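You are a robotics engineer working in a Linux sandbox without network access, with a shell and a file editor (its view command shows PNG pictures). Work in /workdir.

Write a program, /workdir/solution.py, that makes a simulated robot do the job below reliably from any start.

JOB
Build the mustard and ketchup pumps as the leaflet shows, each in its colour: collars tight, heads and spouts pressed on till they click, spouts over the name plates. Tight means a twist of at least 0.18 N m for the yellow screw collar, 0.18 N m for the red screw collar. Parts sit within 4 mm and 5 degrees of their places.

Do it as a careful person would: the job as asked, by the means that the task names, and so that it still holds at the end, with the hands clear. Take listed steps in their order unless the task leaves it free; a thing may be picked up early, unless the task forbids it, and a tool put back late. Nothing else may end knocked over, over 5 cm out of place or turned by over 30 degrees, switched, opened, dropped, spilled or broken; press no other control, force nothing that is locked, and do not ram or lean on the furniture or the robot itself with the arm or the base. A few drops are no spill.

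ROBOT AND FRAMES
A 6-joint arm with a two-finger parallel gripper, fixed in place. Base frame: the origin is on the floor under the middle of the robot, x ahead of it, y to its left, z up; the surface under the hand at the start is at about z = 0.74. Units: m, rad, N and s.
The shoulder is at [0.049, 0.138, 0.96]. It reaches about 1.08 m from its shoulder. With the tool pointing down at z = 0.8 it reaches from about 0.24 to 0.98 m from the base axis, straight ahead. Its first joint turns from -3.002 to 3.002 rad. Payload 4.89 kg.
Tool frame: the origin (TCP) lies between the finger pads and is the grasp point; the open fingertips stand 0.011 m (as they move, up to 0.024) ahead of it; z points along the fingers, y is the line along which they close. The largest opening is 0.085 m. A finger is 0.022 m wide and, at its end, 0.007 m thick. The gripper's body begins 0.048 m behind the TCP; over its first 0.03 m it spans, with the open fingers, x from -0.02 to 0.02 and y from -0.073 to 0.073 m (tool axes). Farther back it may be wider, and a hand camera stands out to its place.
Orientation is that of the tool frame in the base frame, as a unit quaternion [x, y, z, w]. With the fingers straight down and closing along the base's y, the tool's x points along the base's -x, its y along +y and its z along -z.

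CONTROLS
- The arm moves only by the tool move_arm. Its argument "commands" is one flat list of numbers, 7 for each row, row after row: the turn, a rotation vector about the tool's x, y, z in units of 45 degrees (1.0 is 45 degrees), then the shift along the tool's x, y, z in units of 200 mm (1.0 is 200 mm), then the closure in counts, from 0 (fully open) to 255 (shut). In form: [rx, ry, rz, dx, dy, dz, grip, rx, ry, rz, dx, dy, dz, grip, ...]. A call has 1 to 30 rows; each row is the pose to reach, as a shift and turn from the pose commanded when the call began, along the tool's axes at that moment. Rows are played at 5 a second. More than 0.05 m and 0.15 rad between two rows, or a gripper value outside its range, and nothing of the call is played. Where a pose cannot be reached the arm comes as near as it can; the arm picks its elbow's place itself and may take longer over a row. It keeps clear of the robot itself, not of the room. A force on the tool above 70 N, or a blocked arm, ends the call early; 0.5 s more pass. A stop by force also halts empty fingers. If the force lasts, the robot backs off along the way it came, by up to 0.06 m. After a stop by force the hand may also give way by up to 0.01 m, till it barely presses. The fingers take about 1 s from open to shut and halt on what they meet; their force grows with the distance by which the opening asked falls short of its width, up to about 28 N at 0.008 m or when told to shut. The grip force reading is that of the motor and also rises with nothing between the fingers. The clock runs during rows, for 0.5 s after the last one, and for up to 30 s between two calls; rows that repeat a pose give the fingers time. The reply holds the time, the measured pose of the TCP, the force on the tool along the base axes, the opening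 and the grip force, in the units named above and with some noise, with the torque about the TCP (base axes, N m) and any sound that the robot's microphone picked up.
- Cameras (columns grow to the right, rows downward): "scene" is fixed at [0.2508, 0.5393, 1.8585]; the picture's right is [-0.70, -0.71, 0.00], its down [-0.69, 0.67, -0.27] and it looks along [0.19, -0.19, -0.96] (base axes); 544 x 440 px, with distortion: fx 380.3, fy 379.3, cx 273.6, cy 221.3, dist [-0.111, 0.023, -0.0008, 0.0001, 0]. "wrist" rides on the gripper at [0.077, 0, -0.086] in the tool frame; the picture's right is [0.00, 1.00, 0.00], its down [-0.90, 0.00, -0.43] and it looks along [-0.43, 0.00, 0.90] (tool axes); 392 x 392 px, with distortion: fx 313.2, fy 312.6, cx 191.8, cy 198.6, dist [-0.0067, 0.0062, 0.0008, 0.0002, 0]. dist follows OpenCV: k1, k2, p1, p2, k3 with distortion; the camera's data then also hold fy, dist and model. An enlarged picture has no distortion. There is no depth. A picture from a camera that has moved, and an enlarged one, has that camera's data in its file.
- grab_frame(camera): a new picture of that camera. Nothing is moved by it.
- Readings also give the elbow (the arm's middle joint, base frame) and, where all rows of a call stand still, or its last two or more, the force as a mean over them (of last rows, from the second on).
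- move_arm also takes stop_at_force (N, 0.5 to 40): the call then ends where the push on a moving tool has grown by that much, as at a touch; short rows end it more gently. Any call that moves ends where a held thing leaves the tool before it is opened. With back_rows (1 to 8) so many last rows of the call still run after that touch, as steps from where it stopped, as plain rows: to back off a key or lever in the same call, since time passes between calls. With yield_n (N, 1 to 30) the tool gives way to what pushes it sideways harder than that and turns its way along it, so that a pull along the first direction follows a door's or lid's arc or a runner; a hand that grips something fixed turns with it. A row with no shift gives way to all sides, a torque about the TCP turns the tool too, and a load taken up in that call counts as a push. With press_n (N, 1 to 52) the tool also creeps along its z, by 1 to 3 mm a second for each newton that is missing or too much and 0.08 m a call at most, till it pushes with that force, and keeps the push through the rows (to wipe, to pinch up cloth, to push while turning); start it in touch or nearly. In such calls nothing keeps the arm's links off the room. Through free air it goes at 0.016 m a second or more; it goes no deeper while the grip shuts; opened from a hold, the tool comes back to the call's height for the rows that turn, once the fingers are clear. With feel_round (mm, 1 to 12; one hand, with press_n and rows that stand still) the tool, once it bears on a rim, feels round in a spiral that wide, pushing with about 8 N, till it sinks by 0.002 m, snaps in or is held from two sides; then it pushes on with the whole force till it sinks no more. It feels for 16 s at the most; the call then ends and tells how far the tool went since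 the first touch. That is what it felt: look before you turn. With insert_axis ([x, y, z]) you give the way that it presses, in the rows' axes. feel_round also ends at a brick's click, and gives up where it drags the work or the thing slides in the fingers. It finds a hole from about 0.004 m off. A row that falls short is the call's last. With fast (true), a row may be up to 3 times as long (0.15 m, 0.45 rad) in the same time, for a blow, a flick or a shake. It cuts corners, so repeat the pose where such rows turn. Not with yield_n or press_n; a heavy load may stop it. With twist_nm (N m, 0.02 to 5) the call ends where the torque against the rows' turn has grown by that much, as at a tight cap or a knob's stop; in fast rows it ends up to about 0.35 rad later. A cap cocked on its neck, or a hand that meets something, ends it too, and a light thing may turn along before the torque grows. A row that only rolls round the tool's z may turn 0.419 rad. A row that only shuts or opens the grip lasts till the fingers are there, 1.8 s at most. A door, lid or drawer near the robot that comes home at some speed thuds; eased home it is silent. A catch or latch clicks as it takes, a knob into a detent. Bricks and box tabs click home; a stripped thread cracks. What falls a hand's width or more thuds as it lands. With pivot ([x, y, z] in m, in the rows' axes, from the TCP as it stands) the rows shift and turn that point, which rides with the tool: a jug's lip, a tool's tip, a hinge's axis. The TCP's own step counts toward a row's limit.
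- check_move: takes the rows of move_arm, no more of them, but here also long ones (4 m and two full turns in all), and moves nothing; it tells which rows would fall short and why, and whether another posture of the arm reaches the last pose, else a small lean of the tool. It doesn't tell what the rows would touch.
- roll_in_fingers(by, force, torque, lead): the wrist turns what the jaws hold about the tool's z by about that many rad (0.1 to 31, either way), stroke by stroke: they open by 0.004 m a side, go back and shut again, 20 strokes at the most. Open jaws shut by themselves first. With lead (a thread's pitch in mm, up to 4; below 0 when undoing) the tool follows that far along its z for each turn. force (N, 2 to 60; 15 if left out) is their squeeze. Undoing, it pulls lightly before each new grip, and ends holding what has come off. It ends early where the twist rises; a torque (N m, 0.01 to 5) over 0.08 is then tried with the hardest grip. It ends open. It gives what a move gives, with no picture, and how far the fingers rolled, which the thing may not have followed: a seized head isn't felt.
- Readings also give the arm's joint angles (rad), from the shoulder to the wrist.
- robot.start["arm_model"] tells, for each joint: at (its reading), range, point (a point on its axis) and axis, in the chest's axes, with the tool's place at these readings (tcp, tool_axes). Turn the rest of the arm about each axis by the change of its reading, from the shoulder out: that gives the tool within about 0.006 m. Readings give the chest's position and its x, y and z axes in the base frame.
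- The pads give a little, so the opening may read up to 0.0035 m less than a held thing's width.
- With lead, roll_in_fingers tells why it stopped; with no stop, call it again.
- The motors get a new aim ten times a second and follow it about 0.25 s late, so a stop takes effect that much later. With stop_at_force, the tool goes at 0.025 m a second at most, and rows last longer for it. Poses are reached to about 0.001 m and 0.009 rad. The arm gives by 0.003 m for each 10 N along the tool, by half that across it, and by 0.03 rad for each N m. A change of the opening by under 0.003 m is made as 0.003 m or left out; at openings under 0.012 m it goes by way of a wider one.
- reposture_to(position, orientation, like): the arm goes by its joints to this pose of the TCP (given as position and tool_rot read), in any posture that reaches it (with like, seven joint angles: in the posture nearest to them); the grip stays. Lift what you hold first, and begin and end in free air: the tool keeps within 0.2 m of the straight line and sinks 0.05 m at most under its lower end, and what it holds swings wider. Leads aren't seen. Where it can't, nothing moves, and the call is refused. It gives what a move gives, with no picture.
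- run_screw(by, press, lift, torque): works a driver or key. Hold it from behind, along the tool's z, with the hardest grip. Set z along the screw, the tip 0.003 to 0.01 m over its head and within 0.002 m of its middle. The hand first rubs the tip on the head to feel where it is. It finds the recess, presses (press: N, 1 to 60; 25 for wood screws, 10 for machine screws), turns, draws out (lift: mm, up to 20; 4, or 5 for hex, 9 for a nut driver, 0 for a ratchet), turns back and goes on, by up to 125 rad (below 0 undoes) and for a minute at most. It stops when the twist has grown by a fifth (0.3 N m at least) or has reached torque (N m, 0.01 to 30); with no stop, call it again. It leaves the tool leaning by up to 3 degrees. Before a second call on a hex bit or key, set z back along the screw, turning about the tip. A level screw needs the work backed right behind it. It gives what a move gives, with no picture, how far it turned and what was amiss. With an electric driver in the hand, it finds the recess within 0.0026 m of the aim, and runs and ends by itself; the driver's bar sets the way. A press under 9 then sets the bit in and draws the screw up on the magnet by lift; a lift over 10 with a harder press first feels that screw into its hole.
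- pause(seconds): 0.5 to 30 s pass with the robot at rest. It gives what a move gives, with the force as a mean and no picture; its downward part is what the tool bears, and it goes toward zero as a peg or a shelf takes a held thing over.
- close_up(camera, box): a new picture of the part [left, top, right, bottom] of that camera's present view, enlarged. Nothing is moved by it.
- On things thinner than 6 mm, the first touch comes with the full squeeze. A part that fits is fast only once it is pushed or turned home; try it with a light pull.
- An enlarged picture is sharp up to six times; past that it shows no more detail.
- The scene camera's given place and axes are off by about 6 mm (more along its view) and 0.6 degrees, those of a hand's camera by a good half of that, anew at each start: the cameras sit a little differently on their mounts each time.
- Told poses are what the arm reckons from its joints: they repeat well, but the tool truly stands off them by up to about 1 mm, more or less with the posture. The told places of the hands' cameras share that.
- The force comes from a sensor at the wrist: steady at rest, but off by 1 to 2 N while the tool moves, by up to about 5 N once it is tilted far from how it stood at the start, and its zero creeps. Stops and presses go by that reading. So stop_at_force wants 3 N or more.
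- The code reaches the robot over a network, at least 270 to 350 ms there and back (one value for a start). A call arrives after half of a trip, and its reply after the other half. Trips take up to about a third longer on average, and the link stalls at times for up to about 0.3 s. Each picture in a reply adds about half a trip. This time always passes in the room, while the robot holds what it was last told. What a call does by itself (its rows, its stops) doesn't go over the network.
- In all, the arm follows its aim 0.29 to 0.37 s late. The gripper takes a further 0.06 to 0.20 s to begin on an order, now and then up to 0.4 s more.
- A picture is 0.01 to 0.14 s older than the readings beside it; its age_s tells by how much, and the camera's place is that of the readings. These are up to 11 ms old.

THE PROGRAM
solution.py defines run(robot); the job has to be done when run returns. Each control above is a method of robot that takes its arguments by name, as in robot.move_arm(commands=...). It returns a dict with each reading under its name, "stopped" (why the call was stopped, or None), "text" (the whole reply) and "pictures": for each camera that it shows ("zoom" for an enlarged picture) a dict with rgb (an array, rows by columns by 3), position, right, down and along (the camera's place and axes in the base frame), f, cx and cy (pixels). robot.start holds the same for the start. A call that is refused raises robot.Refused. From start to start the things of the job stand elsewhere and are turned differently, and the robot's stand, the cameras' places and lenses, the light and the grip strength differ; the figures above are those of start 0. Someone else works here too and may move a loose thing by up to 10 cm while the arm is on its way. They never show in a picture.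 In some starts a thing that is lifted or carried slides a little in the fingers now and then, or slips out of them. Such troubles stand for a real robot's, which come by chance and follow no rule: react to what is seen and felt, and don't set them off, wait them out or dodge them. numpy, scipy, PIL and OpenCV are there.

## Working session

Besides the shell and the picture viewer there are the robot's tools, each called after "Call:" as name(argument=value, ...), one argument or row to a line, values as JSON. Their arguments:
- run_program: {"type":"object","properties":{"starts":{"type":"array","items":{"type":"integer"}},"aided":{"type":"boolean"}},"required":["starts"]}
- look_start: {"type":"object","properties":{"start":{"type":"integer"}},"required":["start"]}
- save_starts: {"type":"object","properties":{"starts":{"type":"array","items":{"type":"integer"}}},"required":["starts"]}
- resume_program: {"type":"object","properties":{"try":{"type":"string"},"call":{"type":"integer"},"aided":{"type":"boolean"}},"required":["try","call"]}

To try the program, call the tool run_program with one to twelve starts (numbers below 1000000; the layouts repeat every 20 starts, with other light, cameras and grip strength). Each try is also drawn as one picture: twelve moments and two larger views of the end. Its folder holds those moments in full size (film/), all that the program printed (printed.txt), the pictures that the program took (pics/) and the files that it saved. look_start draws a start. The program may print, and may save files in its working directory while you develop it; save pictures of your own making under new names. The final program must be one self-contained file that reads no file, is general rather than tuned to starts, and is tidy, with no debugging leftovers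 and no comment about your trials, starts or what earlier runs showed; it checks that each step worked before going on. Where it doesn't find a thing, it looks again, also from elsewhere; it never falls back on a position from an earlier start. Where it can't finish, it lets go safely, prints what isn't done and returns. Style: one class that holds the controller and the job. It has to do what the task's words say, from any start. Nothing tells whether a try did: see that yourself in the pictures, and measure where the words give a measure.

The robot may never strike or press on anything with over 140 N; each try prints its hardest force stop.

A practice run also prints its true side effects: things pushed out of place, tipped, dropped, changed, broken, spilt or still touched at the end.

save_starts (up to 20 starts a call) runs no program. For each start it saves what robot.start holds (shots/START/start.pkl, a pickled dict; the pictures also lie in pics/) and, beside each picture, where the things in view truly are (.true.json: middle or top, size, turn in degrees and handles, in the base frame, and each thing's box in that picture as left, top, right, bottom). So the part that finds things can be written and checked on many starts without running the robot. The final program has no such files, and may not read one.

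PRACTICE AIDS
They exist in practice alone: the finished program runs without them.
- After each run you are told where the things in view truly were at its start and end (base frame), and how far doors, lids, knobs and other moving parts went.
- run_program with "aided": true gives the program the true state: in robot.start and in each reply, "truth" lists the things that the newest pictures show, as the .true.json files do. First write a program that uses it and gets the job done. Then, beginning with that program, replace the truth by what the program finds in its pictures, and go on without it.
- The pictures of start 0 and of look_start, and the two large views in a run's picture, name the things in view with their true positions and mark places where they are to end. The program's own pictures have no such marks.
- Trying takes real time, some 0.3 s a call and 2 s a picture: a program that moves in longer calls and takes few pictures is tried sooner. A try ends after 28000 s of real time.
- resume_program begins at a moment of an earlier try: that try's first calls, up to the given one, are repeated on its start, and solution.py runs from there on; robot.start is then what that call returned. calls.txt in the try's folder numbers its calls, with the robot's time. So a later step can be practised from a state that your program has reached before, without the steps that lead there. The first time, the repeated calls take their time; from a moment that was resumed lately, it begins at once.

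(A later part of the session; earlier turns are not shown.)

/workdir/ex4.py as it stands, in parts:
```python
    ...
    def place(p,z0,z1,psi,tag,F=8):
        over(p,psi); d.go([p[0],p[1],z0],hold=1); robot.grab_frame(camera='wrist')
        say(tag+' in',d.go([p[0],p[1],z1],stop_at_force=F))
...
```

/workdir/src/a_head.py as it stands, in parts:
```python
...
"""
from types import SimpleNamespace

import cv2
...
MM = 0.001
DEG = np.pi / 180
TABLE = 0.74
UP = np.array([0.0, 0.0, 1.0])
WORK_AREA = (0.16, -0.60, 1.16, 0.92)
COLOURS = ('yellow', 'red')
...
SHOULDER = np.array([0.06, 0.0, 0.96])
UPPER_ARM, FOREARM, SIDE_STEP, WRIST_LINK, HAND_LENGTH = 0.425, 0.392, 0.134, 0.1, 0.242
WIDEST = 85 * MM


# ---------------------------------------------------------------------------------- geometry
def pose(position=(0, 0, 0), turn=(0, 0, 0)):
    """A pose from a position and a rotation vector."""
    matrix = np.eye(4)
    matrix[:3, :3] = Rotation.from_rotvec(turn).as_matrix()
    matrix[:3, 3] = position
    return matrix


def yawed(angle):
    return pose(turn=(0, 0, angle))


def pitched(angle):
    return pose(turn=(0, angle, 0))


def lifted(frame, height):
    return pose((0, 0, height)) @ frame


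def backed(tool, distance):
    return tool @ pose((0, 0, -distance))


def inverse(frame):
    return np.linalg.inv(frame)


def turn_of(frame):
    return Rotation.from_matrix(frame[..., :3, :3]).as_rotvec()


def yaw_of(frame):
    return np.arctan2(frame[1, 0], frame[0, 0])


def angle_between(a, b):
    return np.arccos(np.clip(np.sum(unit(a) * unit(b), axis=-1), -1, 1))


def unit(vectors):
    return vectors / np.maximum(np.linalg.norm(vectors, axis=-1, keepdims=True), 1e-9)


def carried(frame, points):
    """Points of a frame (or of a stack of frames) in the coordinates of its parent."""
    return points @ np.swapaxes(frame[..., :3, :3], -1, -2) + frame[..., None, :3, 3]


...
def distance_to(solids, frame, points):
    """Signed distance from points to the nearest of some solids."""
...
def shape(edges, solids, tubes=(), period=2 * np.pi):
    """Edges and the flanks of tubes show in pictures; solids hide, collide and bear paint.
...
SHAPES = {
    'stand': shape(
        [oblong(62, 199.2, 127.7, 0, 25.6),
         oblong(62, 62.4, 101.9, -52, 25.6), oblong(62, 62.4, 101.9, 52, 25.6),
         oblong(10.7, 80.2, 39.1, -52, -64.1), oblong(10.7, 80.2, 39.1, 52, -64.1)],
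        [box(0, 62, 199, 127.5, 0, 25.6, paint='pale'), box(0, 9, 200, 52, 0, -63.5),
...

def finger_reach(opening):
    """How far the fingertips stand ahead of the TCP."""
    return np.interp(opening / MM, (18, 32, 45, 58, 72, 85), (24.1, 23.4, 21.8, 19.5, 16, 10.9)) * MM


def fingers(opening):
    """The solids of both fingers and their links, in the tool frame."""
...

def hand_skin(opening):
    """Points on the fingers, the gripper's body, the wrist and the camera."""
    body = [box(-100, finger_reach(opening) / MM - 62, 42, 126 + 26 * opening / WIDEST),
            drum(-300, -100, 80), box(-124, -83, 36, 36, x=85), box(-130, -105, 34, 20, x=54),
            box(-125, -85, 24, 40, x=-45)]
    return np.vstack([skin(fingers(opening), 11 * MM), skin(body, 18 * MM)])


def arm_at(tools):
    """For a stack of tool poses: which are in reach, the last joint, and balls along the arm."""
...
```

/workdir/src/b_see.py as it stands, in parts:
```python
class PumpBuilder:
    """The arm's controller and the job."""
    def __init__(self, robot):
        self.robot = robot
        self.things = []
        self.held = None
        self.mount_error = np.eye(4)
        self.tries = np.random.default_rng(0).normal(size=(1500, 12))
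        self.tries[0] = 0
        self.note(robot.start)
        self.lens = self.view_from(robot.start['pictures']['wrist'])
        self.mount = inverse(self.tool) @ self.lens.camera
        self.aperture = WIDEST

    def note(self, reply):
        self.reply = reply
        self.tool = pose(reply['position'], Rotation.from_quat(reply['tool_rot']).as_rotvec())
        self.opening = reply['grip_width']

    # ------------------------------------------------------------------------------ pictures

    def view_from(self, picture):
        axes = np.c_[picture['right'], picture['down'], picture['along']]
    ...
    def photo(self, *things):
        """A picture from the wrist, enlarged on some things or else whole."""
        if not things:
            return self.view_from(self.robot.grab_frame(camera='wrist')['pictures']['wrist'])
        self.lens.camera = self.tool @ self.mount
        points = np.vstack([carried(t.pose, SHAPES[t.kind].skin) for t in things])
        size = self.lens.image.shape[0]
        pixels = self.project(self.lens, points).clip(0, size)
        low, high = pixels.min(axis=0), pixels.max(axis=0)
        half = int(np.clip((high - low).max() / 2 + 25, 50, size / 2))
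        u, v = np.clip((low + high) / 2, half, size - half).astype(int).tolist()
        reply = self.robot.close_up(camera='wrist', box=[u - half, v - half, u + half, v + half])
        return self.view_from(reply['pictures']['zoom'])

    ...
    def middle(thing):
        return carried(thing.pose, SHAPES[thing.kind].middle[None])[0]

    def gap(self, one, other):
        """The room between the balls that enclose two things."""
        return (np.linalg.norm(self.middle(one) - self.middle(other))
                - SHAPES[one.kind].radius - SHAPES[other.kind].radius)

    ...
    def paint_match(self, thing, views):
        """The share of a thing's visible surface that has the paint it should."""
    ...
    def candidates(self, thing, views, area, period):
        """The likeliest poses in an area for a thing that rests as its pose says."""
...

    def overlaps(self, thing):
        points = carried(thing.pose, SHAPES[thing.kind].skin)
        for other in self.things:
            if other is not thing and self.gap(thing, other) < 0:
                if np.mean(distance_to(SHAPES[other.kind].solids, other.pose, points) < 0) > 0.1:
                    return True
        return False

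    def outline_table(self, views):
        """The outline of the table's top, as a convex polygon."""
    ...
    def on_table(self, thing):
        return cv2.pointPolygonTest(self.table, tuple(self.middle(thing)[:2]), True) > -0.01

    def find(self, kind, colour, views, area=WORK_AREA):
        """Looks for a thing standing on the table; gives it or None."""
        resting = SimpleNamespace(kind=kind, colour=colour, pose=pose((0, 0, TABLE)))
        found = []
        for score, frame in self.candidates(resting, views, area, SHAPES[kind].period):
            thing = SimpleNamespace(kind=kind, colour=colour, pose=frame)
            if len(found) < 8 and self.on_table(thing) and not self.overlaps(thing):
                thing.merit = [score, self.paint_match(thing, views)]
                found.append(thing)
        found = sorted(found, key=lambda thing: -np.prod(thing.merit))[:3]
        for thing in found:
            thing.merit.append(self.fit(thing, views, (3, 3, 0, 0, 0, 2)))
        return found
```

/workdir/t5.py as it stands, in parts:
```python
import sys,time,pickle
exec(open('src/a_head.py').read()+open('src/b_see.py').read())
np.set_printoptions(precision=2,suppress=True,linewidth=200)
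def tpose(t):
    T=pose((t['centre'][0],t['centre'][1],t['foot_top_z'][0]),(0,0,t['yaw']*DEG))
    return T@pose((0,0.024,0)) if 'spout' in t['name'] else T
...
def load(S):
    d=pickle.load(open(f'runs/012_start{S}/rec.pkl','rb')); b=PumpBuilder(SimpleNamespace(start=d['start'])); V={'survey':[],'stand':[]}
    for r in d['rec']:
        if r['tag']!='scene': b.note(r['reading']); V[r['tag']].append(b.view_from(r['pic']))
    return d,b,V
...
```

```bash
cd /workdir && python3 - <<'E'
s=open('src/a_head.py').read()
s=s.replace("from types import SimpleNamespace\n","from functools import lru_cache\nfrom types import SimpleNamespace\n")
s=s.replace("def hand_skin(opening):","@lru_cache\ndef hand_skin(opening):")
s=s.replace('''

def finger_reach(''','''
# Ways to take a part: the point between the pads, the width there, how far the fingertips pass
# that point, and the directions (degrees from the part's y) along which the fingers may close.
ALL_ROUND = range(0, 360, 15)
GRIPS = {
    'well': [((0, y, 85), 56, 11, (90, 270)) for y in (0, -14, 14)],
    'plate': [((0, y, 13), 58, 4.5, (90, 270)) for y in (0, -14, 14)]
             + [((0, 20, 25), 33.5, 4.5, ALL_ROUND)],
    'barrel': [((0, 0, 113.5), 32.5, 4.5, ALL_ROUND)],
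    'plunger': [((0, 0, 138), 10, 13, ALL_ROUND)],
    'collar': [((0, 0, 13), 44, 7, ALL_ROUND)],
    'head': [((0, 0, 18), 35.3, 9, ALL_ROUND)],
    'spout': [((0, 0, 41), 18, 8, (90, 270, 70, 110, 250, 290))],
}


def step(parent, mouth, seat, stroke, click=False):
    """A step of the leaflet: the part goes straight down at the mouth of its parent.

    The seat is the height of its foot over the table, the stroke how far above that it begins.
    """
    return SimpleNamespace(parent=parent, mouth=np.array(mouth) * MM, seat=TABLE + seat * MM,
                           stroke=stroke * MM, click=click)


STEPS = {
    'well': step('stand', (52, 25.6, 62), 10, 62),
    'plate': step('well', (0, 0, 95), 97, 18),
    'barrel': step('plate', (0, 20, 30), 19, 118),
    'plunger': step('barrel', (0, 0, 119), 23, 125),
    'collar': step('plunger', (0, 0, 152), 124.5, 60),
    'head': step('plunger', (0, 0, 152), 163, 22, click=True),
    'spout': step('plate', (0, -32, 18), 91, 34, click=True),
}
TIGHT_COLLAR_SEAT = TABLE + 118 * MM
TIGHT_TWIST, THREAD_PITCH = 0.35, 3
BLOCK_HOLES = {'plunger': [(0, 0, 6)], 'spout': [(-80, 0, 9), (80, 0, 9)]}


def finger_reach(''',1)
s=s.replace("WIDEST = 85 * MM\n","WIDEST = 85 * MM\nDOWNWARD = np.diag([-1.0, 1.0, -1.0, 1.0])\n")
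open('src/a_head.py','w').write(s)
s=open('src/b_see.py').read()
i=s.index("    def find(")
s=s[:i]+'''    def find(self, kind, colour, views, area=WORK_AREA):
        """Looks for a thing standing on the table; gives its pose or None."""
        resting = SimpleNamespace(kind=kind, colour=colour, pose=pose((0, 0, TABLE)))
        found = []
        for score, frame in self.candidates(resting, views, area, SHAPES[kind].period):
            thing = SimpleNamespace(kind=kind, colour=colour, pose=frame)
            if len(found) < 8 and self.on_table(thing) and not self.overlaps(thing):
                thing.merit = score * self.paint_match(thing, views)
                found.append(thing)
        found = sorted(found, key=lambda thing: -thing.merit)[:3]
        for thing in found:
            thing.merit *= self.fit(thing, views, (3, 3, 0, 0, 0, 2))
        self.found = found
        best = max(found, key=lambda thing: thing.merit, default=None)
        least = 0.03 if kind == 'stand' else 0.09
        return best.pose if best and best.merit > least else None

    def find_in_block(self, kind, colour, views):
        """Looks for a plunger or a spout in the holes of the drying blocks."""
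        found = []
        for block in (thing for thing in self.things if thing.kind == 'block'):
            for hole in BLOCK_HOLES[kind]:
                for yaw in (0, np.pi) if SHAPES[kind].period else (0,):
                    frame = block.pose @ pose(np.array(hole) * MM, (0, 0, yaw))
                    thing = SimpleNamespace(kind=kind, colour=colour, pose=frame)
                    paint = self.paint_match(thing, views)
                    if paint > 0.3 and not self.overlaps(thing, but=block):
                        thing.merit = paint * self.fit(thing, views, (1, 1, 0, 1, 1, 4))
                        found.append(thing)
        self.found = found
        best = max(found, key=lambda thing: thing.merit, default=None)
        return best.pose if best and best.merit > 0.15 else None
'''
s=s.replace("def overlaps(self, thing):","def overlaps(self, thing, but=None):").replace("if other is not thing and self.gap(thing, other) < 0:","if other is not thing and other is not but and self.gap(thing, other) < 0:")
s=s.replace('''        self.held = None
''','''        self.pumps = {colour: {} for colour in COLOURS}
        self.table = None
        self.held = None
        self.hold = None
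''').replace('''        self.aperture = WIDEST
''','''        self.aperture = WIDEST
        self.aim = self.tool
''')
s=s.replace('''        self.reply = reply
        self.tool = pose(reply['position'], Rotation.from_quat(reply['tool_rot']).as_rotvec())
        self.opening = reply['grip_width']
''','''        self.tool = pose(reply['position'], Rotation.from_quat(reply['tool_rot']).as_rotvec())
        self.opening = reply['grip_width']
        if self.held:
            self.held.pose = self.tool @ inverse(self.hold.tool)
        return reply
''')
s=s.replace('''        if not things:
            return self.view_from(self.robot.grab_frame(camera='wrist')['pictures']['wrist'])
''','''        self.note(self.robot.pause(seconds=0.5))
        if not things:
            return self.view_from(self.robot.grab_frame(camera='wrist')['pictures']['wrist'])
''')
open('src/b_see.py','w').write(s)
E
cat > src/c_move.py <<'E'

    # ------------------------------------------------------------------------------ moving

    @staticmethod
    def between(start, goal, shares):
        """Poses along a straight way on which the last joint keeps off its limits."""
        roll = np.diff(arm_at(np.array([start, goal])).roll)[0]
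        swing = turn_of(inverse(start) @ goal @ yawed(-roll))
        poses = np.array([start @ pose(turn=share * swing) @ yawed(share * roll) for share in shares])
        poses[:, :3, 3] = start[:3, 3] + shares[:, None] * (goal - start)[:3, 3]
        return poses, np.linalg.norm(swing) + abs(roll)

    def way(self, start, goal, shift, turn):
        """Poses from start to goal, in steps of at most that shift and turn."""
        _, angle = self.between(start, goal, np.ones(1))
        count = int(max(np.linalg.norm((goal - start)[:3, 3]) / shift, angle / turn)) + 1
        return self.between(start, goal, np.arange(1, count + 1) / count)[0]

    def play(self, poses, **options):
        """One call of the arm through some poses, with the grip as it is asked to be."""
        strained = np.linalg.norm((self.aim - self.tool)[:3, 3]) > 2.5 * MM
        steps = inverse(self.aim if strained else self.tool) @ poses
        closure = round(255 * (1 - self.aperture / WIDEST))
        rows = np.c_[turn_of(steps) / (45 * DEG), steps[:, :3, 3] / 0.2, np.full(len(steps), closure)]
        reply = self.note(self.robot.move_arm(commands=rows.ravel().tolist(), **options))
        fell_short = 'out of reach' in reply['text']
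        guarded = options and not reply['stopped'] and not fell_short
        self.aim = poses[-1] if guarded else self.tool
        if self.held and self.opening < self.hold.width - 6 * MM:
            self.lose('it slipped out of the fingers')
        if reply['stopped'] and self.held and 'force' not in reply['stopped']:
            self.lose(reply['stopped'])
        if fell_short or (reply['stopped'] and not options):
            raise RuntimeError(f"the arm did not get there ({reply['stopped']})")
        return reply

    def lose(self, why):
        part, self.held = self.held, None
        part.lost = True
        raise RuntimeError(f'the {part.kind} was lost: {why}')

    def move(self, goal, force=None):
        """Moves the tool straight to a pose; with a force, slowly and only up to that touch."""
        options = {'stop_at_force': force} if force else {}
        shift = 5 * MM if force else 30 * MM if self.held else 42 * MM
        poses = self.way(self.tool, goal, shift, 0.13)
        for chunk in np.array_split(poses, 1 + len(poses) // (30 if force else 22)):
            reply = self.play(chunk, **options)
            if reply['stopped']:
                break
        return reply

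    def settle(self, goal):
        """Moves to a pose and takes out what error is left."""
        for _ in range(3):
            self.move(goal)
            error = inverse(goal) @ self.tool
            if np.linalg.norm(error[:3, 3]) < 0.5 * MM and np.linalg.norm(turn_of(error)) < 0.005:
                break

    def set_grip(self, aperture):
        self.aperture = min(aperture, WIDEST)
        return self.play(self.tool[None])

    def clearance(self, tools, opening, laden=False, close_to=()):
        """The least room round the arm, the hand and its load at each pose; -1 out of reach.

        The fingertips may come closer to the table and to the things that they work on.
        """
        arm = arm_at(tools)
        hand = hand_skin(round(opening, 3))
        slack = 8 * MM * (hand[:, 2] > finger_reach(opening) - 16 * MM)
        if laden:
            hand = np.vstack([hand, carried(inverse(self.hold.tool), SHAPES[self.held.kind].skin)])
        points = np.concatenate([carried(tools, hand), arm.balls], axis=1)
        radii = np.broadcast_to(np.r_[np.zeros(len(hand)), arm.radii], points.shape[:2])
        slack = np.broadcast_to(np.pad(slack, (0, points.shape[1] - len(slack))), radii.shape)
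        room = points[..., 2] - TABLE - radii + slack
        for thing in self.things:
            if thing is not self.held:
                form = SHAPES[thing.kind]
                near = np.linalg.norm(points - self.middle(thing), axis=2) - radii < form.radius + 0.03
                gaps = distance_to(form.solids, thing.pose, points[near]) - radii[near]
                if any(thing is other for other in close_to):
                    gaps += slack[near]
                room[near] = np.minimum(room[near], gaps)
        return np.where(arm.in_reach, room.min(axis=1).clip(max=0.03), -1)

    def raised(self, tool, height):
        """The pose lifted till all in the hand is above a height, and drawn in as reach needs."""
        points = hand_skin(round(self.opening, 3))
        if self.held:
            points = np.vstack([points, carried(inverse(self.hold.tool), SHAPES[self.held.kind].skin)])
        tool = lifted(tool, max(0, height - carried(tool, points)[:, 2].min()))
        inward = unit((SHOULDER - tool[:3, 3]) * (1, 1, 0))
        options = np.array([pose(inward * way) @ tool for way in np.arange(0, 0.25, 0.01)])
        return options[np.argmax(arm_at(options).in_reach)]

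    def travel(self, goal):
        """Goes to a pose over the things on the table, by the lowest way that is clear."""
        routes = []
        for height in TABLE + np.array([0.17, 0.21, 0.25, 0.29, 0.33]):
            stops = [self.tool, self.raised(self.tool, height), self.raised(goal, height), goal]
            poses = np.vstack([self.way(a, b, 15 * MM, 0.12) for a, b in zip(stops, stops[1:])])
            room = self.clearance(poses, self.opening, laden=bool(self.held))
            routes.append((room.min(), stops))
            if room.min() >= min(20 * MM, room[0] - MM, room[-1] - MM) and room.min() > 0:
                break
        room, stops = max(routes, key=lambda route: route[0])
        if room <= 0:
            raise RuntimeError('no clear way was found')
        for before, stop in zip(stops, stops[1:]):
            if not np.allclose(before, stop, atol=1e-4):
                self.move(stop)

    def viewpoint(self, target, heading, pitch, distance):
        """The tool pose from which the camera looks at a point."""
        ahead = pose(turn=np.full(3, 120 * DEG / np.sqrt(3)))
        camera = pose(target) @ yawed(heading) @ pitched(pitch) @ ahead @ pose((0, 0, -distance))
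        return camera @ inverse(self.mount)

    def look_at(self, target, turn, pitch, distance, lowest, *things):
        """Takes a picture of a point, as nearly from the given side as the arm can; or None."""
        heading = np.arctan2(*(target - SHOULDER)[1::-1])
        options = np.array([self.viewpoint(target, heading + share * turn * DEG,
                                           (pitch + change) * DEG, distance + farther)
                            for share in (1, 0.6, 0) for change in (0, -7, 7, -14, -21, -28)
                            for farther in (0, 0.05, 0.1)])
        usable = (self.clearance(options, self.opening) > 0.025) & (options[:, 2, 3] > lowest)
        if not usable.any():
            return None
        self.travel(options[np.argmax(usable)])
        return self.photo(*things)
E
cat > src/d_job.py <<'E'

    # ------------------------------------------------------------------------------ finding

    def sweep(self, round_):
        """Pictures of the whole table from above; every round looks from other places."""
        turn, shift = ((0, 0), (60, 0.12), (-60, -0.12))[round_]
        views = []
        for row, x in enumerate((0.46, 0.72, 0.98)):
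            for y in (-0.3, 0.02, 0.34, 0.66)[::-1 if row % 2 else 1]:
                target = np.array([x - abs(shift) / 2, y + shift, TABLE])
                views.append(self.look_at(target, turn, 78, 0.51, TABLE + 0.33))
        return [view for view in views if view]

    def detect(self, kind, colour, views, area=WORK_AREA):
        if kind in BLOCK_HOLES:
            return self.find_in_block(kind, colour, views)
        return self.find(kind, colour, views, area)

    def locate(self, kind, colour, sweeps):
        """Adds a thing to the known ones, sweeping the table again while it is not found."""
        while (frame := self.detect(kind, colour, sum(sweeps, []))) is None:
            if len(sweeps) == 3:
                raise RuntimeError(f"the {colour or ''} {kind} was not found")
            sweeps.append(self.sweep(len(sweeps)))
        self.things.append(SimpleNamespace(kind=kind, colour=colour, pose=frame, lost=False))
        return self.things[-1]

    def calibrate(self, stand):
        """Finds how the camera sits on its mount, from views of the stand from all round."""
        views = [self.look_at(self.middle(stand), turn, pitch, distance, TABLE + 0.2, stand)
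                 for turn, pitch, distance in ((-130, 65, 0.33), (-55, 80, 0.29), (0, 48, 0.34),
                                               (65, 65, 0.36), (135, 65, 0.31))]
        views = [view for view in views if view]
        for _ in range(3):
            if self.fit(stand, views, (5, 5, 0, 0, 0, 1.5), mount_spread=(4, 4, 8, 0.4, 0.4, 0.4)) > 0.65:
                return
        raise RuntimeError('the camera could not be calibrated on the stand')

    def survey(self):
        """Finds every thing of the job."""
        self.move(self.raised(self.tool, TABLE + 0.36))
        sweeps = [self.sweep(0)]
        self.table = self.outline_table(sweeps[0])
        stand = self.locate('stand', None, sweeps)
        leaflet = self.locate('leaflet', None, sweeps)
        self.calibrate(stand)
        self.fit(leaflet, sweeps[0], (10, 10, 0, 0, 0, 1))
        for pump in self.pumps.values():
            pump['stand'] = stand
        for kind in ('block', 'well', 'barrel'):
            for _ in COLOURS:
                self.locate(kind, None, sweeps)
        for kind in ('plate', 'collar', 'head', 'plunger', 'spout'):
            for colour in COLOURS:
                self.locate(kind, colour, sweeps)

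    def confirm(self, thing, view, shift=3):
        """Tells whether a picture shows a thing where it is believed; if so, refines its pose."""
        before = thing.pose
        lean = 1.5 if thing.kind in BLOCK_HOLES else 0.2
        match = self.fit(thing, [view], (shift, shift, 0.3, lean, lean, 3 if SHAPES[thing.kind].period else 0))
        if match > 0.4 and self.paint_match(thing, [view]) > 0.3:
            return True
        thing.pose = before
        return False

    def search(self, thing):
        """Finds a thing again that is not where it was: nearby first, then all over the table."""
        near = self.middle(thing) * (1, 1, 0) + TABLE * UP
        self.things = [other for other in self.things if other is not thing]
        area = (*(near[:2] - 0.2), *(near[:2] + 0.2))
        views = []
        for turn in (0, 70, -70):
            views += filter(None, [self.look_at(near, turn, 78, 0.42, TABLE + 0.25)])
            frame = self.detect(thing.kind, thing.colour, views, area) if views else None
            if frame is not None:
                break
        else:
            frame = self.locate(thing.kind, thing.colour, [self.sweep(0)]).pose
            self.things.pop()
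        thing.pose, thing.lost = frame, False
        self.things.append(thing)

    # ------------------------------------------------------------------------------ planning

    def seat(self, kind, colour):
        """Where a part belongs, going by what it is put on."""
        pump, plan = self.pumps[colour], STEPS[kind]
        parent = pump[plan.parent]
        side = -1 if colour == 'yellow' else 1
        x, y, _ = carried(parent.pose, plan.mouth[None] * (side, 1, 1))[0]
        yaw = yaw_of(pump['stand'].pose)
        if SHAPES[parent.kind].period:
            twist = (yaw_of(parent.pose) - yaw + np.pi / 2) % np.pi - np.pi / 2
            yaw += twist / 2 if kind == 'spout' else twist
        return pose((x, y, plan.seat), (0, 0, yaw))

    def effort(self, tools, room):
        """The cost of working at some poses: tilt, turning of the wrist and want of room."""
        tilt = angle_between(tools[:, :3, 2], -UP)
        roll = arm_at(tools).roll
        cost = ((tilt / (30 * DEG)) ** 2 + 4 * (1 - room.clip(max=0.02) / 0.02) ** 2
                + 0.05 * np.abs(roll - arm_at(self.tool[None]).roll) + 0.04 * roll ** 2)
        return np.where(room > 2.5 * MM, cost, np.inf)

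    def landing(self, part, hold, colour):
        """The cost and the turn of the easiest way to bring a part, so held, to its seat."""
        plan = STEPS[part.kind]
        seat = self.seat(part.kind, colour)
        yaws = np.arange(0, 2 * np.pi - 0.01, SHAPES[part.kind].period or 15 * DEG)
        tools = np.array([seat @ yawed(yaw) @ hold.tool for yaw in yaws])
        poised = lifted(tools, plan.stroke)
        room = np.min([self.clearance(poses, hold.width + 14 * MM, close_to=self.pumps[colour].values())
                       for poses in (tools, backed(tools, 0.04), poised, backed(poised, 0.06))], axis=0)
        cost = self.effort(tools, room)
        return cost.min(), yaws[cost.argmin()]

    def choose_hold(self, part, colour):
        """The grip with which a part is most easily both taken and put in."""
        options = []
        supports = [part] + [thing for thing in self.things if thing.kind == 'block']
        for rank, (point, width, depth, angles) in enumerate(GRIPS[part.kind]):
            centre = pose(np.array(point) * MM)
            forward = pose((0, 0, depth * MM - finger_reach(width * MM)))
            holds = np.array([centre @ yawed(angle * DEG) @ DOWNWARD @ pitched(tilt * DEG) @ forward
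                              for angle in angles for tilt in range(-60, 61, 10)])
            tools = part.pose @ holds
            possible = ((tools[:, 2, 2] < -np.cos(52 * DEG)) & (np.abs(tools[:, 2, 1]) < 0.2)
                        & arm_at(tools).in_reach & arm_at(lifted(tools, 0.05)).in_reach)
            holds, tools = holds[possible], tools[possible]
            if not len(holds):
                continue
            room = np.min([self.clearance(backed(tools, way), (width + 20) * MM, close_to=supports)
                           for way in (0, 0.03, 0.09)], axis=0)
            sight = angle_between((holds @ self.mount)[:, :3, 3] - centre[:3, 3], UP)
            costs = self.effort(tools, room) + 0.3 * rank + (1 - sight / (30 * DEG)).clip(0)
            options += [SimpleNamespace(cost=cost, tool=hold, width=width * MM, centre=centre[:3, 3])
                        for cost, hold in zip(costs, holds) if cost < np.inf]
        best, least = None, np.inf
        for hold in sorted(options, key=lambda hold: hold.cost):
            if hold.cost + 0.2 > least:
                break
            total = hold.cost + self.landing(part, hold, colour)[0]
            if total < least:
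                best, least = hold, total
        if best is None:
            raise RuntimeError(f'the {part.kind} cannot be reached')
        return best

    # ------------------------------------------------------------------------------ the job

    def pick(self, part, colour):
        """Takes a part and lifts it clear."""
        hold = self.choose_hold(part, colour)
        self.set_grip(hold.width + 20 * MM)
        self.travel(backed(part.pose @ hold.tool, 0.09))
        if not self.confirm(part, self.photo()):
            part.lost = True
            raise RuntimeError(f'the {part.kind} has been moved')
        self.move(backed(part.pose @ hold.tool, 0.045))
        if self.move(part.pose @ hold.tool, force=8)['stopped']:
            raise RuntimeError(f'the fingers met something at the {part.kind}')
        if not self.confirm(part, self.photo(part), shift=1.5):
            part.lost = True
            raise RuntimeError(f'the {part.kind} has been moved')
        miss = inverse(self.tool) @ part.pose @ hold.tool
        if np.linalg.norm(miss[:3, 3]) > 1.2 * MM:
            self.move(part.pose @ hold.tool, force=8)
        self.set_grip(0)
        if abs(self.opening - hold.width + 1 * MM) > 4 * MM:
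            self.set_grip(hold.width + 20 * MM)
            raise RuntimeError(f'the fingers did not close on the {part.kind}')
        self.held, self.hold = part, hold
        self.move(lifted(self.tool, 0.045))

    def measure_hold(self, view):
        """Finds how the part sits in the fingers."""
        part = self.held
        pivot = self.tool.copy()
        pivot[:3, 3] = carried(part.pose, self.hold.centre[None])[0]
        for spread in ((1.5, 0.7, 1.5, 0.5, 2, 0.7), (5, 1, 5, 1, 8, 1.5)):
            part.pose = self.tool @ inverse(self.hold.tool)
            if self.fit(part, [view], spread, pivot) > 0.5:
                self.hold.tool = inverse(part.pose) @ self.tool
                return
        raise RuntimeError(f'the {part.kind} is not seen in the fingers')

    def insert(self, colour, offset):
        """Brings the held part over its seat and lowers it; tells whether it went home."""
        part, plan = self.held, STEPS[self.held.kind]
        parent = self.pumps[colour][plan.parent]
        cost, yaw = self.landing(part, self.hold, colour)
        if cost == np.inf:
            raise RuntimeError(f'there is no room to put the {part.kind} in')

        def seated():
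            return pose((*offset, 0)) @ self.seat(part.kind, colour) @ yawed(yaw) @ self.hold.tool

        self.travel(backed(lifted(seated(), plan.stroke), 0.06))
        view = self.photo(part, parent)
        self.measure_hold(view)
        if not self.confirm(parent, view, shift=1.5):
            raise RuntimeError(f'the {parent.kind} is not seen in its place')
        self.settle(lifted(seated(), plan.stroke))
        self.move(lifted(seated(), -4 * MM), force=8)
        if plan.click and part.pose[2, 3] < plan.seat + 9 * MM:
            self.move(lifted(seated(), -12 * MM), force=26)
        self.move(self.tool)
        if part.pose[2, 3] < plan.seat + 2.5 * MM:
            return True
        self.move(lifted(seated(), plan.stroke))
        return False

    def release(self):
        part, self.held = self.held, None
        self.set_grip(self.hold.width + 14 * MM)
        self.move(backed(self.tool, 0.08))
        return part

    def height_error(self, part, seat):
        """Looks at a part just put in and tells how far above a seat it is."""
        if self.fit(part, [self.photo(part)], (0.8, 0.8, 2.5, 1, 1, 2 if SHAPES[part.kind].period else 0)) < 0.4:
            part.lost = True
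            raise RuntimeError(f'the {part.kind} is not seen in its place')
        return part.pose[2, 3] - seat

    def fit_part(self, part, colour):
        """Takes a part from where it is and puts it in its place."""
        self.pick(part, colour)
        offsets = [(0, 0), (0, 0)] + [(size * np.cos(a), size * np.sin(a)) for size in (1.2 * MM, 2.2 * MM)
                                      for a in np.arange(4) * np.pi / 2]
        if not any(self.insert(colour, offset) for offset in offsets):
            raise RuntimeError(f'the {part.kind} did not go in')
        self.release()
        if self.height_error(part, STEPS[part.kind].seat) > 3 * MM:
            raise RuntimeError(f'the {part.kind} is not down on its seat')

    def tighten(self, collar, colour):
        """Screws a collar down till it is tight."""
        (point, width, depth, angles), = GRIPS['collar']
        pump = self.pumps[colour]
        for _ in range(4):
            neck = self.seat('barrel', colour)
            neck[2, 3] = collar.pose[2, 3] + point[2] * MM - depth * MM + finger_reach(width * MM)
            tools = np.array([neck @ yawed(angle * DEG) @ DOWNWARD for angle in angles])
            room = np.min([self.clearance(tools @ yawed(turn), 66 * MM, close_to=[collar, *pump.values()])
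                           for turn in np.linspace(0, 2.6, 8)], axis=0)
            cost = self.effort(tools, room) + 10 * (arm_at(tools).roll > 0.2)
            if cost.min() == np.inf:
                raise RuntimeError('there is no room to turn the collar')
            tool = tools[cost.argmin()]
            self.set_grip(64 * MM)
            self.travel(backed(tool, 0.06))
            self.move(tool, force=8)
            self.settle(tool)
            reply = self.note(self.robot.roll_in_fingers(by=16, force=15, torque=TIGHT_TWIST, lead=THREAD_PITCH))
            self.aim, self.aperture = self.tool, 64 * MM
            self.move(backed(self.tool, 0.08))
            collar.pose[2, 3] = TIGHT_COLLAR_SEAT + 2 * MM
            down = self.height_error(collar, TIGHT_COLLAR_SEAT) < 2.5 * MM
            if down and 'rose to the torque' in reply['text']:
                return
        raise RuntimeError('the collar did not tighten')

    def back_off(self):
        """Lets go of what is held and lifts the hand."""
        if self.held:
            self.release()
        self.move(backed(self.tool, 0.05))

    def do_step(self, kind, colour):
        """One step of the leaflet for one pump, tried again after whatever goes wrong."""
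        built = [part for pump in self.pumps.values() for part in pump.values()]
        loose = [thing for thing in self.things if thing.kind == kind and thing.colour in (None, colour)
                 and not any(thing is part for part in built)]
        part = max(loose, key=lambda thing: thing.pose[1, 3])
        for _ in range(6):
            try:
                if part.lost:
                    self.search(part)
                self.fit_part(part, colour)
                if kind == 'collar':
                    self.tighten(part, colour)
                self.pumps[colour][kind] = part
                return
            except RuntimeError as trouble:
                print(f'{colour} {kind}: {trouble}; trying again')
                self.back_off()
        raise RuntimeError(f'the {colour} {kind} could not be fitted')

    def run(self):
        try:
            self.survey()
            for kind in STEPS:
                for colour in COLOURS:
                    self.do_step(kind, colour)
            print('Both pumps are built.')
        except RuntimeError as trouble:
            left = [f'{colour} {kind}' for kind in STEPS for colour in COLOURS if kind not in self.pumps[colour]]
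            print(f"Stopped: {trouble}. Not done: {', '.join(left)}.")
        self.move(self.raised(self.tool, TABLE + 0.3))


def run(robot):
    PumpBuilder(robot).run()
E
cat > src/z_dev.py <<'E'


# ======== development logger (not part of the final program)
import pickle, time, traceback, os
np.set_printoptions(precision=2, suppress=True, linewidth=200)
def _vec(M): return np.r_[M[:3, 3] * 1000, turn_of(M) / DEG]
def _tpose(t):
    T = pose((t['centre'][0], t['centre'][1], t['foot_top_z'][0]), (0, 0, t['yaw'] * DEG))
    return T @ pose((0, 0.024, 0)) if 'spout' in t['name'] else T
class _Spy:
    def __init__(s, robot, log): s.r = robot; s.start = robot.start; s.Refused = robot.Refused; s.n = 0; s.t = 0; s.truth = robot.start.get('truth', []); s.log = log; s.seen = {}
    def __getattr__(s, name):
        def call(**kw):
            s.n += 1; r = getattr(s.r, name)(**kw); s.t = r.get('t', s.t); s.last = r
            if r.get('truth'):
                s.truth = r['truth']
                for t in s.truth: s.seen[(t['name'], round(t['centre'][0], 2), round(t['centre'][1], 2))] = t
            if name == 'roll_in_fingers': s.log('   roll', r['text'].replace('\n', ' | ')[-900:])
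            elif r.get('stopped') or r.get('heard') or 'out of reach' in r.get('text', ''):
                s.log('   reply', name, 'stopped:', r.get('stopped'), 'heard:', r.get('heard'), 'F', r.get('contact_force'), 'p', r.get('position'), 'w', r.get('grip_width'), 'OUT' if 'out of reach' in r['text'] else '')
            return r
        return call
class Dev(PumpBuilder):
    def __init__(s, robot):
        s.f = open('log.txt', 'w'); s.t0 = time.time(); s.rec = []; s.pics = []; s.quiet = 0
        super().__init__(_Spy(robot, s.log))
    def log(s, *a): print(f'[{s.robot.n} {s.robot.t:.0f}s {time.time() - s.t0:.0f}r]', *a, file=s.f, flush=True)
    def view_from(s, p):
        v = super().view_from(p); v.id = len(s.pics)
        s.pics.append(dict(pic={**p, 'rgb': cv2.imencode('.png', p['rgb'])[1]}, tool=s.tool, opening=s.opening, truth=s.robot.truth, call=s.robot.n)); return v
    def err(s, t, L=None):
        L = [u for u in (L or s.robot.truth) if u['name'].endswith(t.kind) and (t.colour is None or u['name'].startswith(t.colour))]
        if not L: return ''
        c = s.middle(t); u = min(L, key=lambda u: np.linalg.norm(u['centre'] - c)); p = np.degrees(SHAPES[t.kind].period) or 1e-6
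        return f"truth_err {(c - u['centre']) * 1000} yaw {(np.degrees(yaw_of(t.pose)) - u['yaw'] + p / 2) % p - p / 2:.1f} tilt {angle_between(t.pose[:3, 2], UP) / DEG:.1f}/{u['tilt']}"
    def fit(s, t, views, spread, pivot=None, **kw):
        b = t.pose.copy(); m = super().fit(t, views, spread, pivot, **kw)
        if not s.quiet:
            ax = np.eye(3) if pivot is None else pivot[:3, :3]; o = b[:3, 3] if pivot is None else pivot[:3, 3]; D = t.pose @ inverse(b)
            s.log(f'  fit {t.kind} v{views[0].id} m={m:.2f} paint={s.paint_match(t, views):.2f}', 'hand' if pivot is not None else '', 'd', (carried(D, o[None])[0] - o) @ ax * 1000, turn_of(D) @ ax / DEG, s.err(t), _vec(s.mount_error) if kw else '')
            s.rec.append(dict(kind=t.kind, colour=t.colour, before=b, after=t.pose.copy(), views=[v.id for v in views], spread=spread, pivot=pivot, match=m, mount=s.mount_error.copy(), things=[(o.kind, o.colour, o.pose.copy()) for o in s.things if o is not t]))
        return m
    def detect(s, kind, colour, views, *a, **kw):
        s.quiet += 1
        try: r = super().detect(kind, colour, views, *a, **kw)
        finally: s.quiet -= 1
        s.log(' detect', kind, colour, len(views), [round(float(t.merit), 2) for t in s.found], None if r is None else (r[:3, 3], s.err(SimpleNamespace(kind=kind, colour=colour, pose=r), list(s.robot.seen.values()))))
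        return r
    def do_step(s, kind, colour): s.log('STEP', kind, colour); super().do_step(kind, colour)
    def choose_hold(s, part, colour):
        h = super().choose_hold(part, colour); T = part.pose @ h.tool
        s.log(f' hold cost {h.cost:.2f} centre', h.centre * 1000, f'tilt {angle_between(T[:3, 2], -UP) / DEG:.0f} roll {arm_at(T[None]).roll[0]:.2f} at', T[:3, 3].round(3).tolist()); return h
    def insert(s, colour, offset):
        p = s.held; r = super().insert(colour, offset); s.log(' insert', r, np.array(offset) * 1000, f'dz {(p.pose[2, 3] - STEPS[p.kind].seat) * 1000:.1f} w {s.opening * 1000:.1f}'); return r
    def back_off(s): s.log('TROUBLE', traceback.format_exc().strip().split('\n')[-1]); super().back_off()
def run(robot):
    d = Dev(robot)
    try: d.run()
    except Exception: d.log(traceback.format_exc()); print(traceback.format_exc()[-600:])
    finally: d.log('END'); pickle.dump(dict(pics=d.pics, rec=d.rec), open('rec.pkl', 'wb'))
E
cat > build.sh <<'E'
cd /workdir; cat src/a_head.py src/b_see.py src/c_move.py src/d_job.py > final.py
if [ "$1" = final ]; then cp final.py solution.py; else cat final.py src/z_dev.py > solution.py; fi
python3 -m pyflakes final.py 2>/dev/null; python3 -c "import ast;ast.parse(open('/workdir/solution.py').read())"; wc -l final.py
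E
sh build.sh
cat > plantest.py <<'E'
# offline: plan every step of the 20 layouts from the true places, with a fake robot
import sys,time,pickle,json
exec(open('final.py').read())
from base import ik
np.set_printoptions(precision=2,suppress=True,linewidth=200)
def tpose(t):
    T=pose((t['centre'][0],t['centre'][1],t['foot_top_z'][0]),(0,0,t['yaw']*DEG))
    return T@pose((0,0.024,0)) if 'spout' in t['name'] else T
class Fake(PumpBuilder):
    def play(s,poses,**o):
        assert arm_at(poses).in_reach.all(),'unreachable'
        steps=inverse(np.concatenate([s.tool[None],poses[:-1]]))@poses
        assert np.linalg.norm(turn_of(steps),axis=1).max()<0.15 and np.linalg.norm(steps[:,:3,3],axis=1).max()<0.05 and len(poses)<=30
        s.rows+=len(poses); s.calls+=1
        s.tool=s.aim=poses[-1]; s.opening=s.aperture or s.w
        if s.held: s.held.pose=s.tool@inverse(s.hold.tool)
        return dict(stopped=None)
    def photo(s,*a): return 1
    def confirm(s,*a,**k): return True
    def measure_hold(s,v): pass
    def height_error(s,p,z): p.pose=lifted(p.pose,z-p.pose[2,3]); return 0
    def choose_hold(s,p,c):
        t=time.time(); h=super().choose_hold(p,c); s.w=h.width; T=p.pose@h.tool; l=s.landing(p,h,c)[0]
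        s.out+=f' {p.kind[:4]}:{angle_between(T[:3,2],-UP)/DEG:.0f}°'+('*' if h.centre[1] else '')+(f'({h.cost:.1f}+{l:.1f})' if h.cost+l>3 else ''); return h
    def tighten(s,c,col): c.pose[2,3]=TIGHT_COLLAR_SEAT
    def back_off(s): raise
for S in map(int,sys.argv[1:]):
    d=pickle.load(open(f'shots/{S}/start.pkl','rb')); b=Fake(SimpleNamespace(start=d)); b.rows=b.calls=0; b.out=''; th={}
    for c in ('scene','wrist'):
        for t in json.load(open(f'shots/{S}/pics/000_{c}.true.json'))['things']: th[(t['name'],tuple(t['centre']))]=t
    def add(k,c,T): b.things.append(SimpleNamespace(kind=k,colour=c,pose=T,lost=False)); return b.things[-1]
    for t in th.values():
        k=t['name'].split()[-1]; c=t['name'].split()[0]; c=c if c in COLOURS else None
        if k!='block': add(k,c,tpose(t))
        if k=='plunger': add('block',None,lifted(tpose(t),-0.006))
    st=[t for t in b.things if t.kind=='stand'][0]
    if not any(t.kind=='leaflet' for t in b.things): add('leaflet',None,pose(({1:.893,2:.899,7:1.083,8:1.045,11:1.039,17:.926,19:1.034}.get(S,max(.88,st.pose[0,3]+.27)),st.pose[1,3]-.02,TABLE),(0,0,-np.pi/2)))
    for p in b.pumps.values(): p['stand']=st
    t0=time.time(); th=b.things; b.things=[]; b.move(b.raised(b.tool,TABLE+.36)); n=len(b.sweep(0)); b.things=th
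    try:
        for k in STEPS:
            for c in COLOURS:
                if any(t.kind==k and t.colour in(None,c) for t in b.things): b.do_step(k,c)
    except Exception as e: b.out+=' FAIL '+repr(e)
    print(S,n,b.calls,b.rows,f'{time.time()-t0:.0f}s',b.out,flush=True)
E
(python3 plantest.py 0 1 2 3 4 5 6 7 8 9 > /tmp/o1 2>&1 &  python3 plantest.py 10 11 12 13 14 15 16 17 18 19 > /tmp/o2 2>&1; wait); cat /tmp/o1 /tmp/o2
```

```text
1078 final.py
0 12 202 968 8s  well:0° well:0° plat:0° plat:0° barr:0° barr:0° plun:0° plun:0° coll:10° coll:0° head:0° spou:10° spou:0°
yellow barrel: the barrel cannot be reached; trying again
1 12 74 339 3s  well:0° well:0° plat:0° plat:0° FAIL RuntimeError('the barrel cannot be reached')
2 12 220 1091 9s  well:0° well:20° plat:0° plat:0° barr:0° barr:0° plun:0° plun:0° coll:10° coll:0° head:0° head:0° spou:0° spou:0°
3 12 216 1027 10s  well:0° well:0° plat:0° plat:0°* barr:20° barr:0° plun:0° plun:0° coll:0° coll:0° head:0° head:10° spou:10° spou:10°
4 12 217 1015 9s  well:0° well:0° plat:0° plat:0°* barr:10° barr:0° plun:0° plun:0° coll:0° coll:0° head:0° head:0° spou:10° spou:10°
5 12 201 933 6s  well:0° well:0° plat:0° plat:10° barr:0° barr:0° plun:0° plun:0° coll:0° head:0° head:0° spou:10° spou:10°
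6 12 200 958 8s  well:0° well:0° plat:10° plat:0° barr:0° barr:0° plun:0° plun:0° coll:0° coll:0° head:0° spou:10° spou:0°
7 12 215 1022 11s  well:0° well:0° plat:0° plat:0°* barr:0° barr:0° plun:10° plun:10° coll:0° coll:0° head:0° head:20° spou:20° spou:10°
yellow plate: the plate cannot be reached; trying again
8 12 44 226 1s  well:0° well:0° FAIL RuntimeError('the plate cannot be reached')
9 12 200 925 7s  well:0° well:0° plat:10° plat:0° barr:0° barr:10° plun:10° plun:0° coll:0° coll:0° head:10° spou:10° spou:10°
10 12 219 1034 11s  well:0° well:10° plat:0° plat:0° barr:0° barr:0° plun:0° plun:0° coll:0° coll:0° head:0° head:0° spou:10° spou:10°
11 12 216 963 8s  well:0° well:0° plat:0° plat:0° barr:0° barr:0° plun:0° plun:0° coll:30° coll:0° head:0° head:0° spou:10° spou:10°
12 12 218 1025 7s  well:0° well:0° plat:10° plat:0° barr:20° barr:0° plun:10° plun:0° coll:0° coll:0° head:10° head:0° spou:10° spou:10°
red barrel: the barrel cannot be reached; trying again
13 12 88 410 4s  well:0° well:0° plat:0° plat:0° barr:0° FAIL RuntimeError('the barrel cannot be reached')
14 12 219 1095 9s  well:0° well:0° plat:0° plat:0°* barr:0° barr:0° plun:0° plun:0° coll:0° coll:0° head:10° head:0° spou:0° spou:0°
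15 12 215 995 8s  well:0° well:0° plat:0° plat:0°* barr:0° barr:0° plun:0° plun:0° coll:0° coll:0° head:0° head:0° spou:10° spou:10°
16 12 214 1004 7s  well:0° well:0° plat:0° plat:0° barr:20° barr:0° plun:0° plun:0° coll:0° coll:0° head:0° head:0° spou:10° spou:10°
17 12 216 1062 8s  well:0° well:0° plat:0° plat:0° barr:0° barr:0° plun:0° plun:0° coll:0° coll:0° head:0° head:0° spou:0° spou:10°
18 12 217 1023 9s  well:0° well:0° plat:0° plat:0° barr:0° barr:0° plun:0° plun:0° coll:10° coll:0° head:10° head:0° spou:10° spou:10°
19 12 214 1008 6s  well:0° well:0° plat:0° plat:10°* barr:0° barr:0° plun:10° plun:0° coll:0° coll:0° head:0° head:0° spou:10° spou:10°
```

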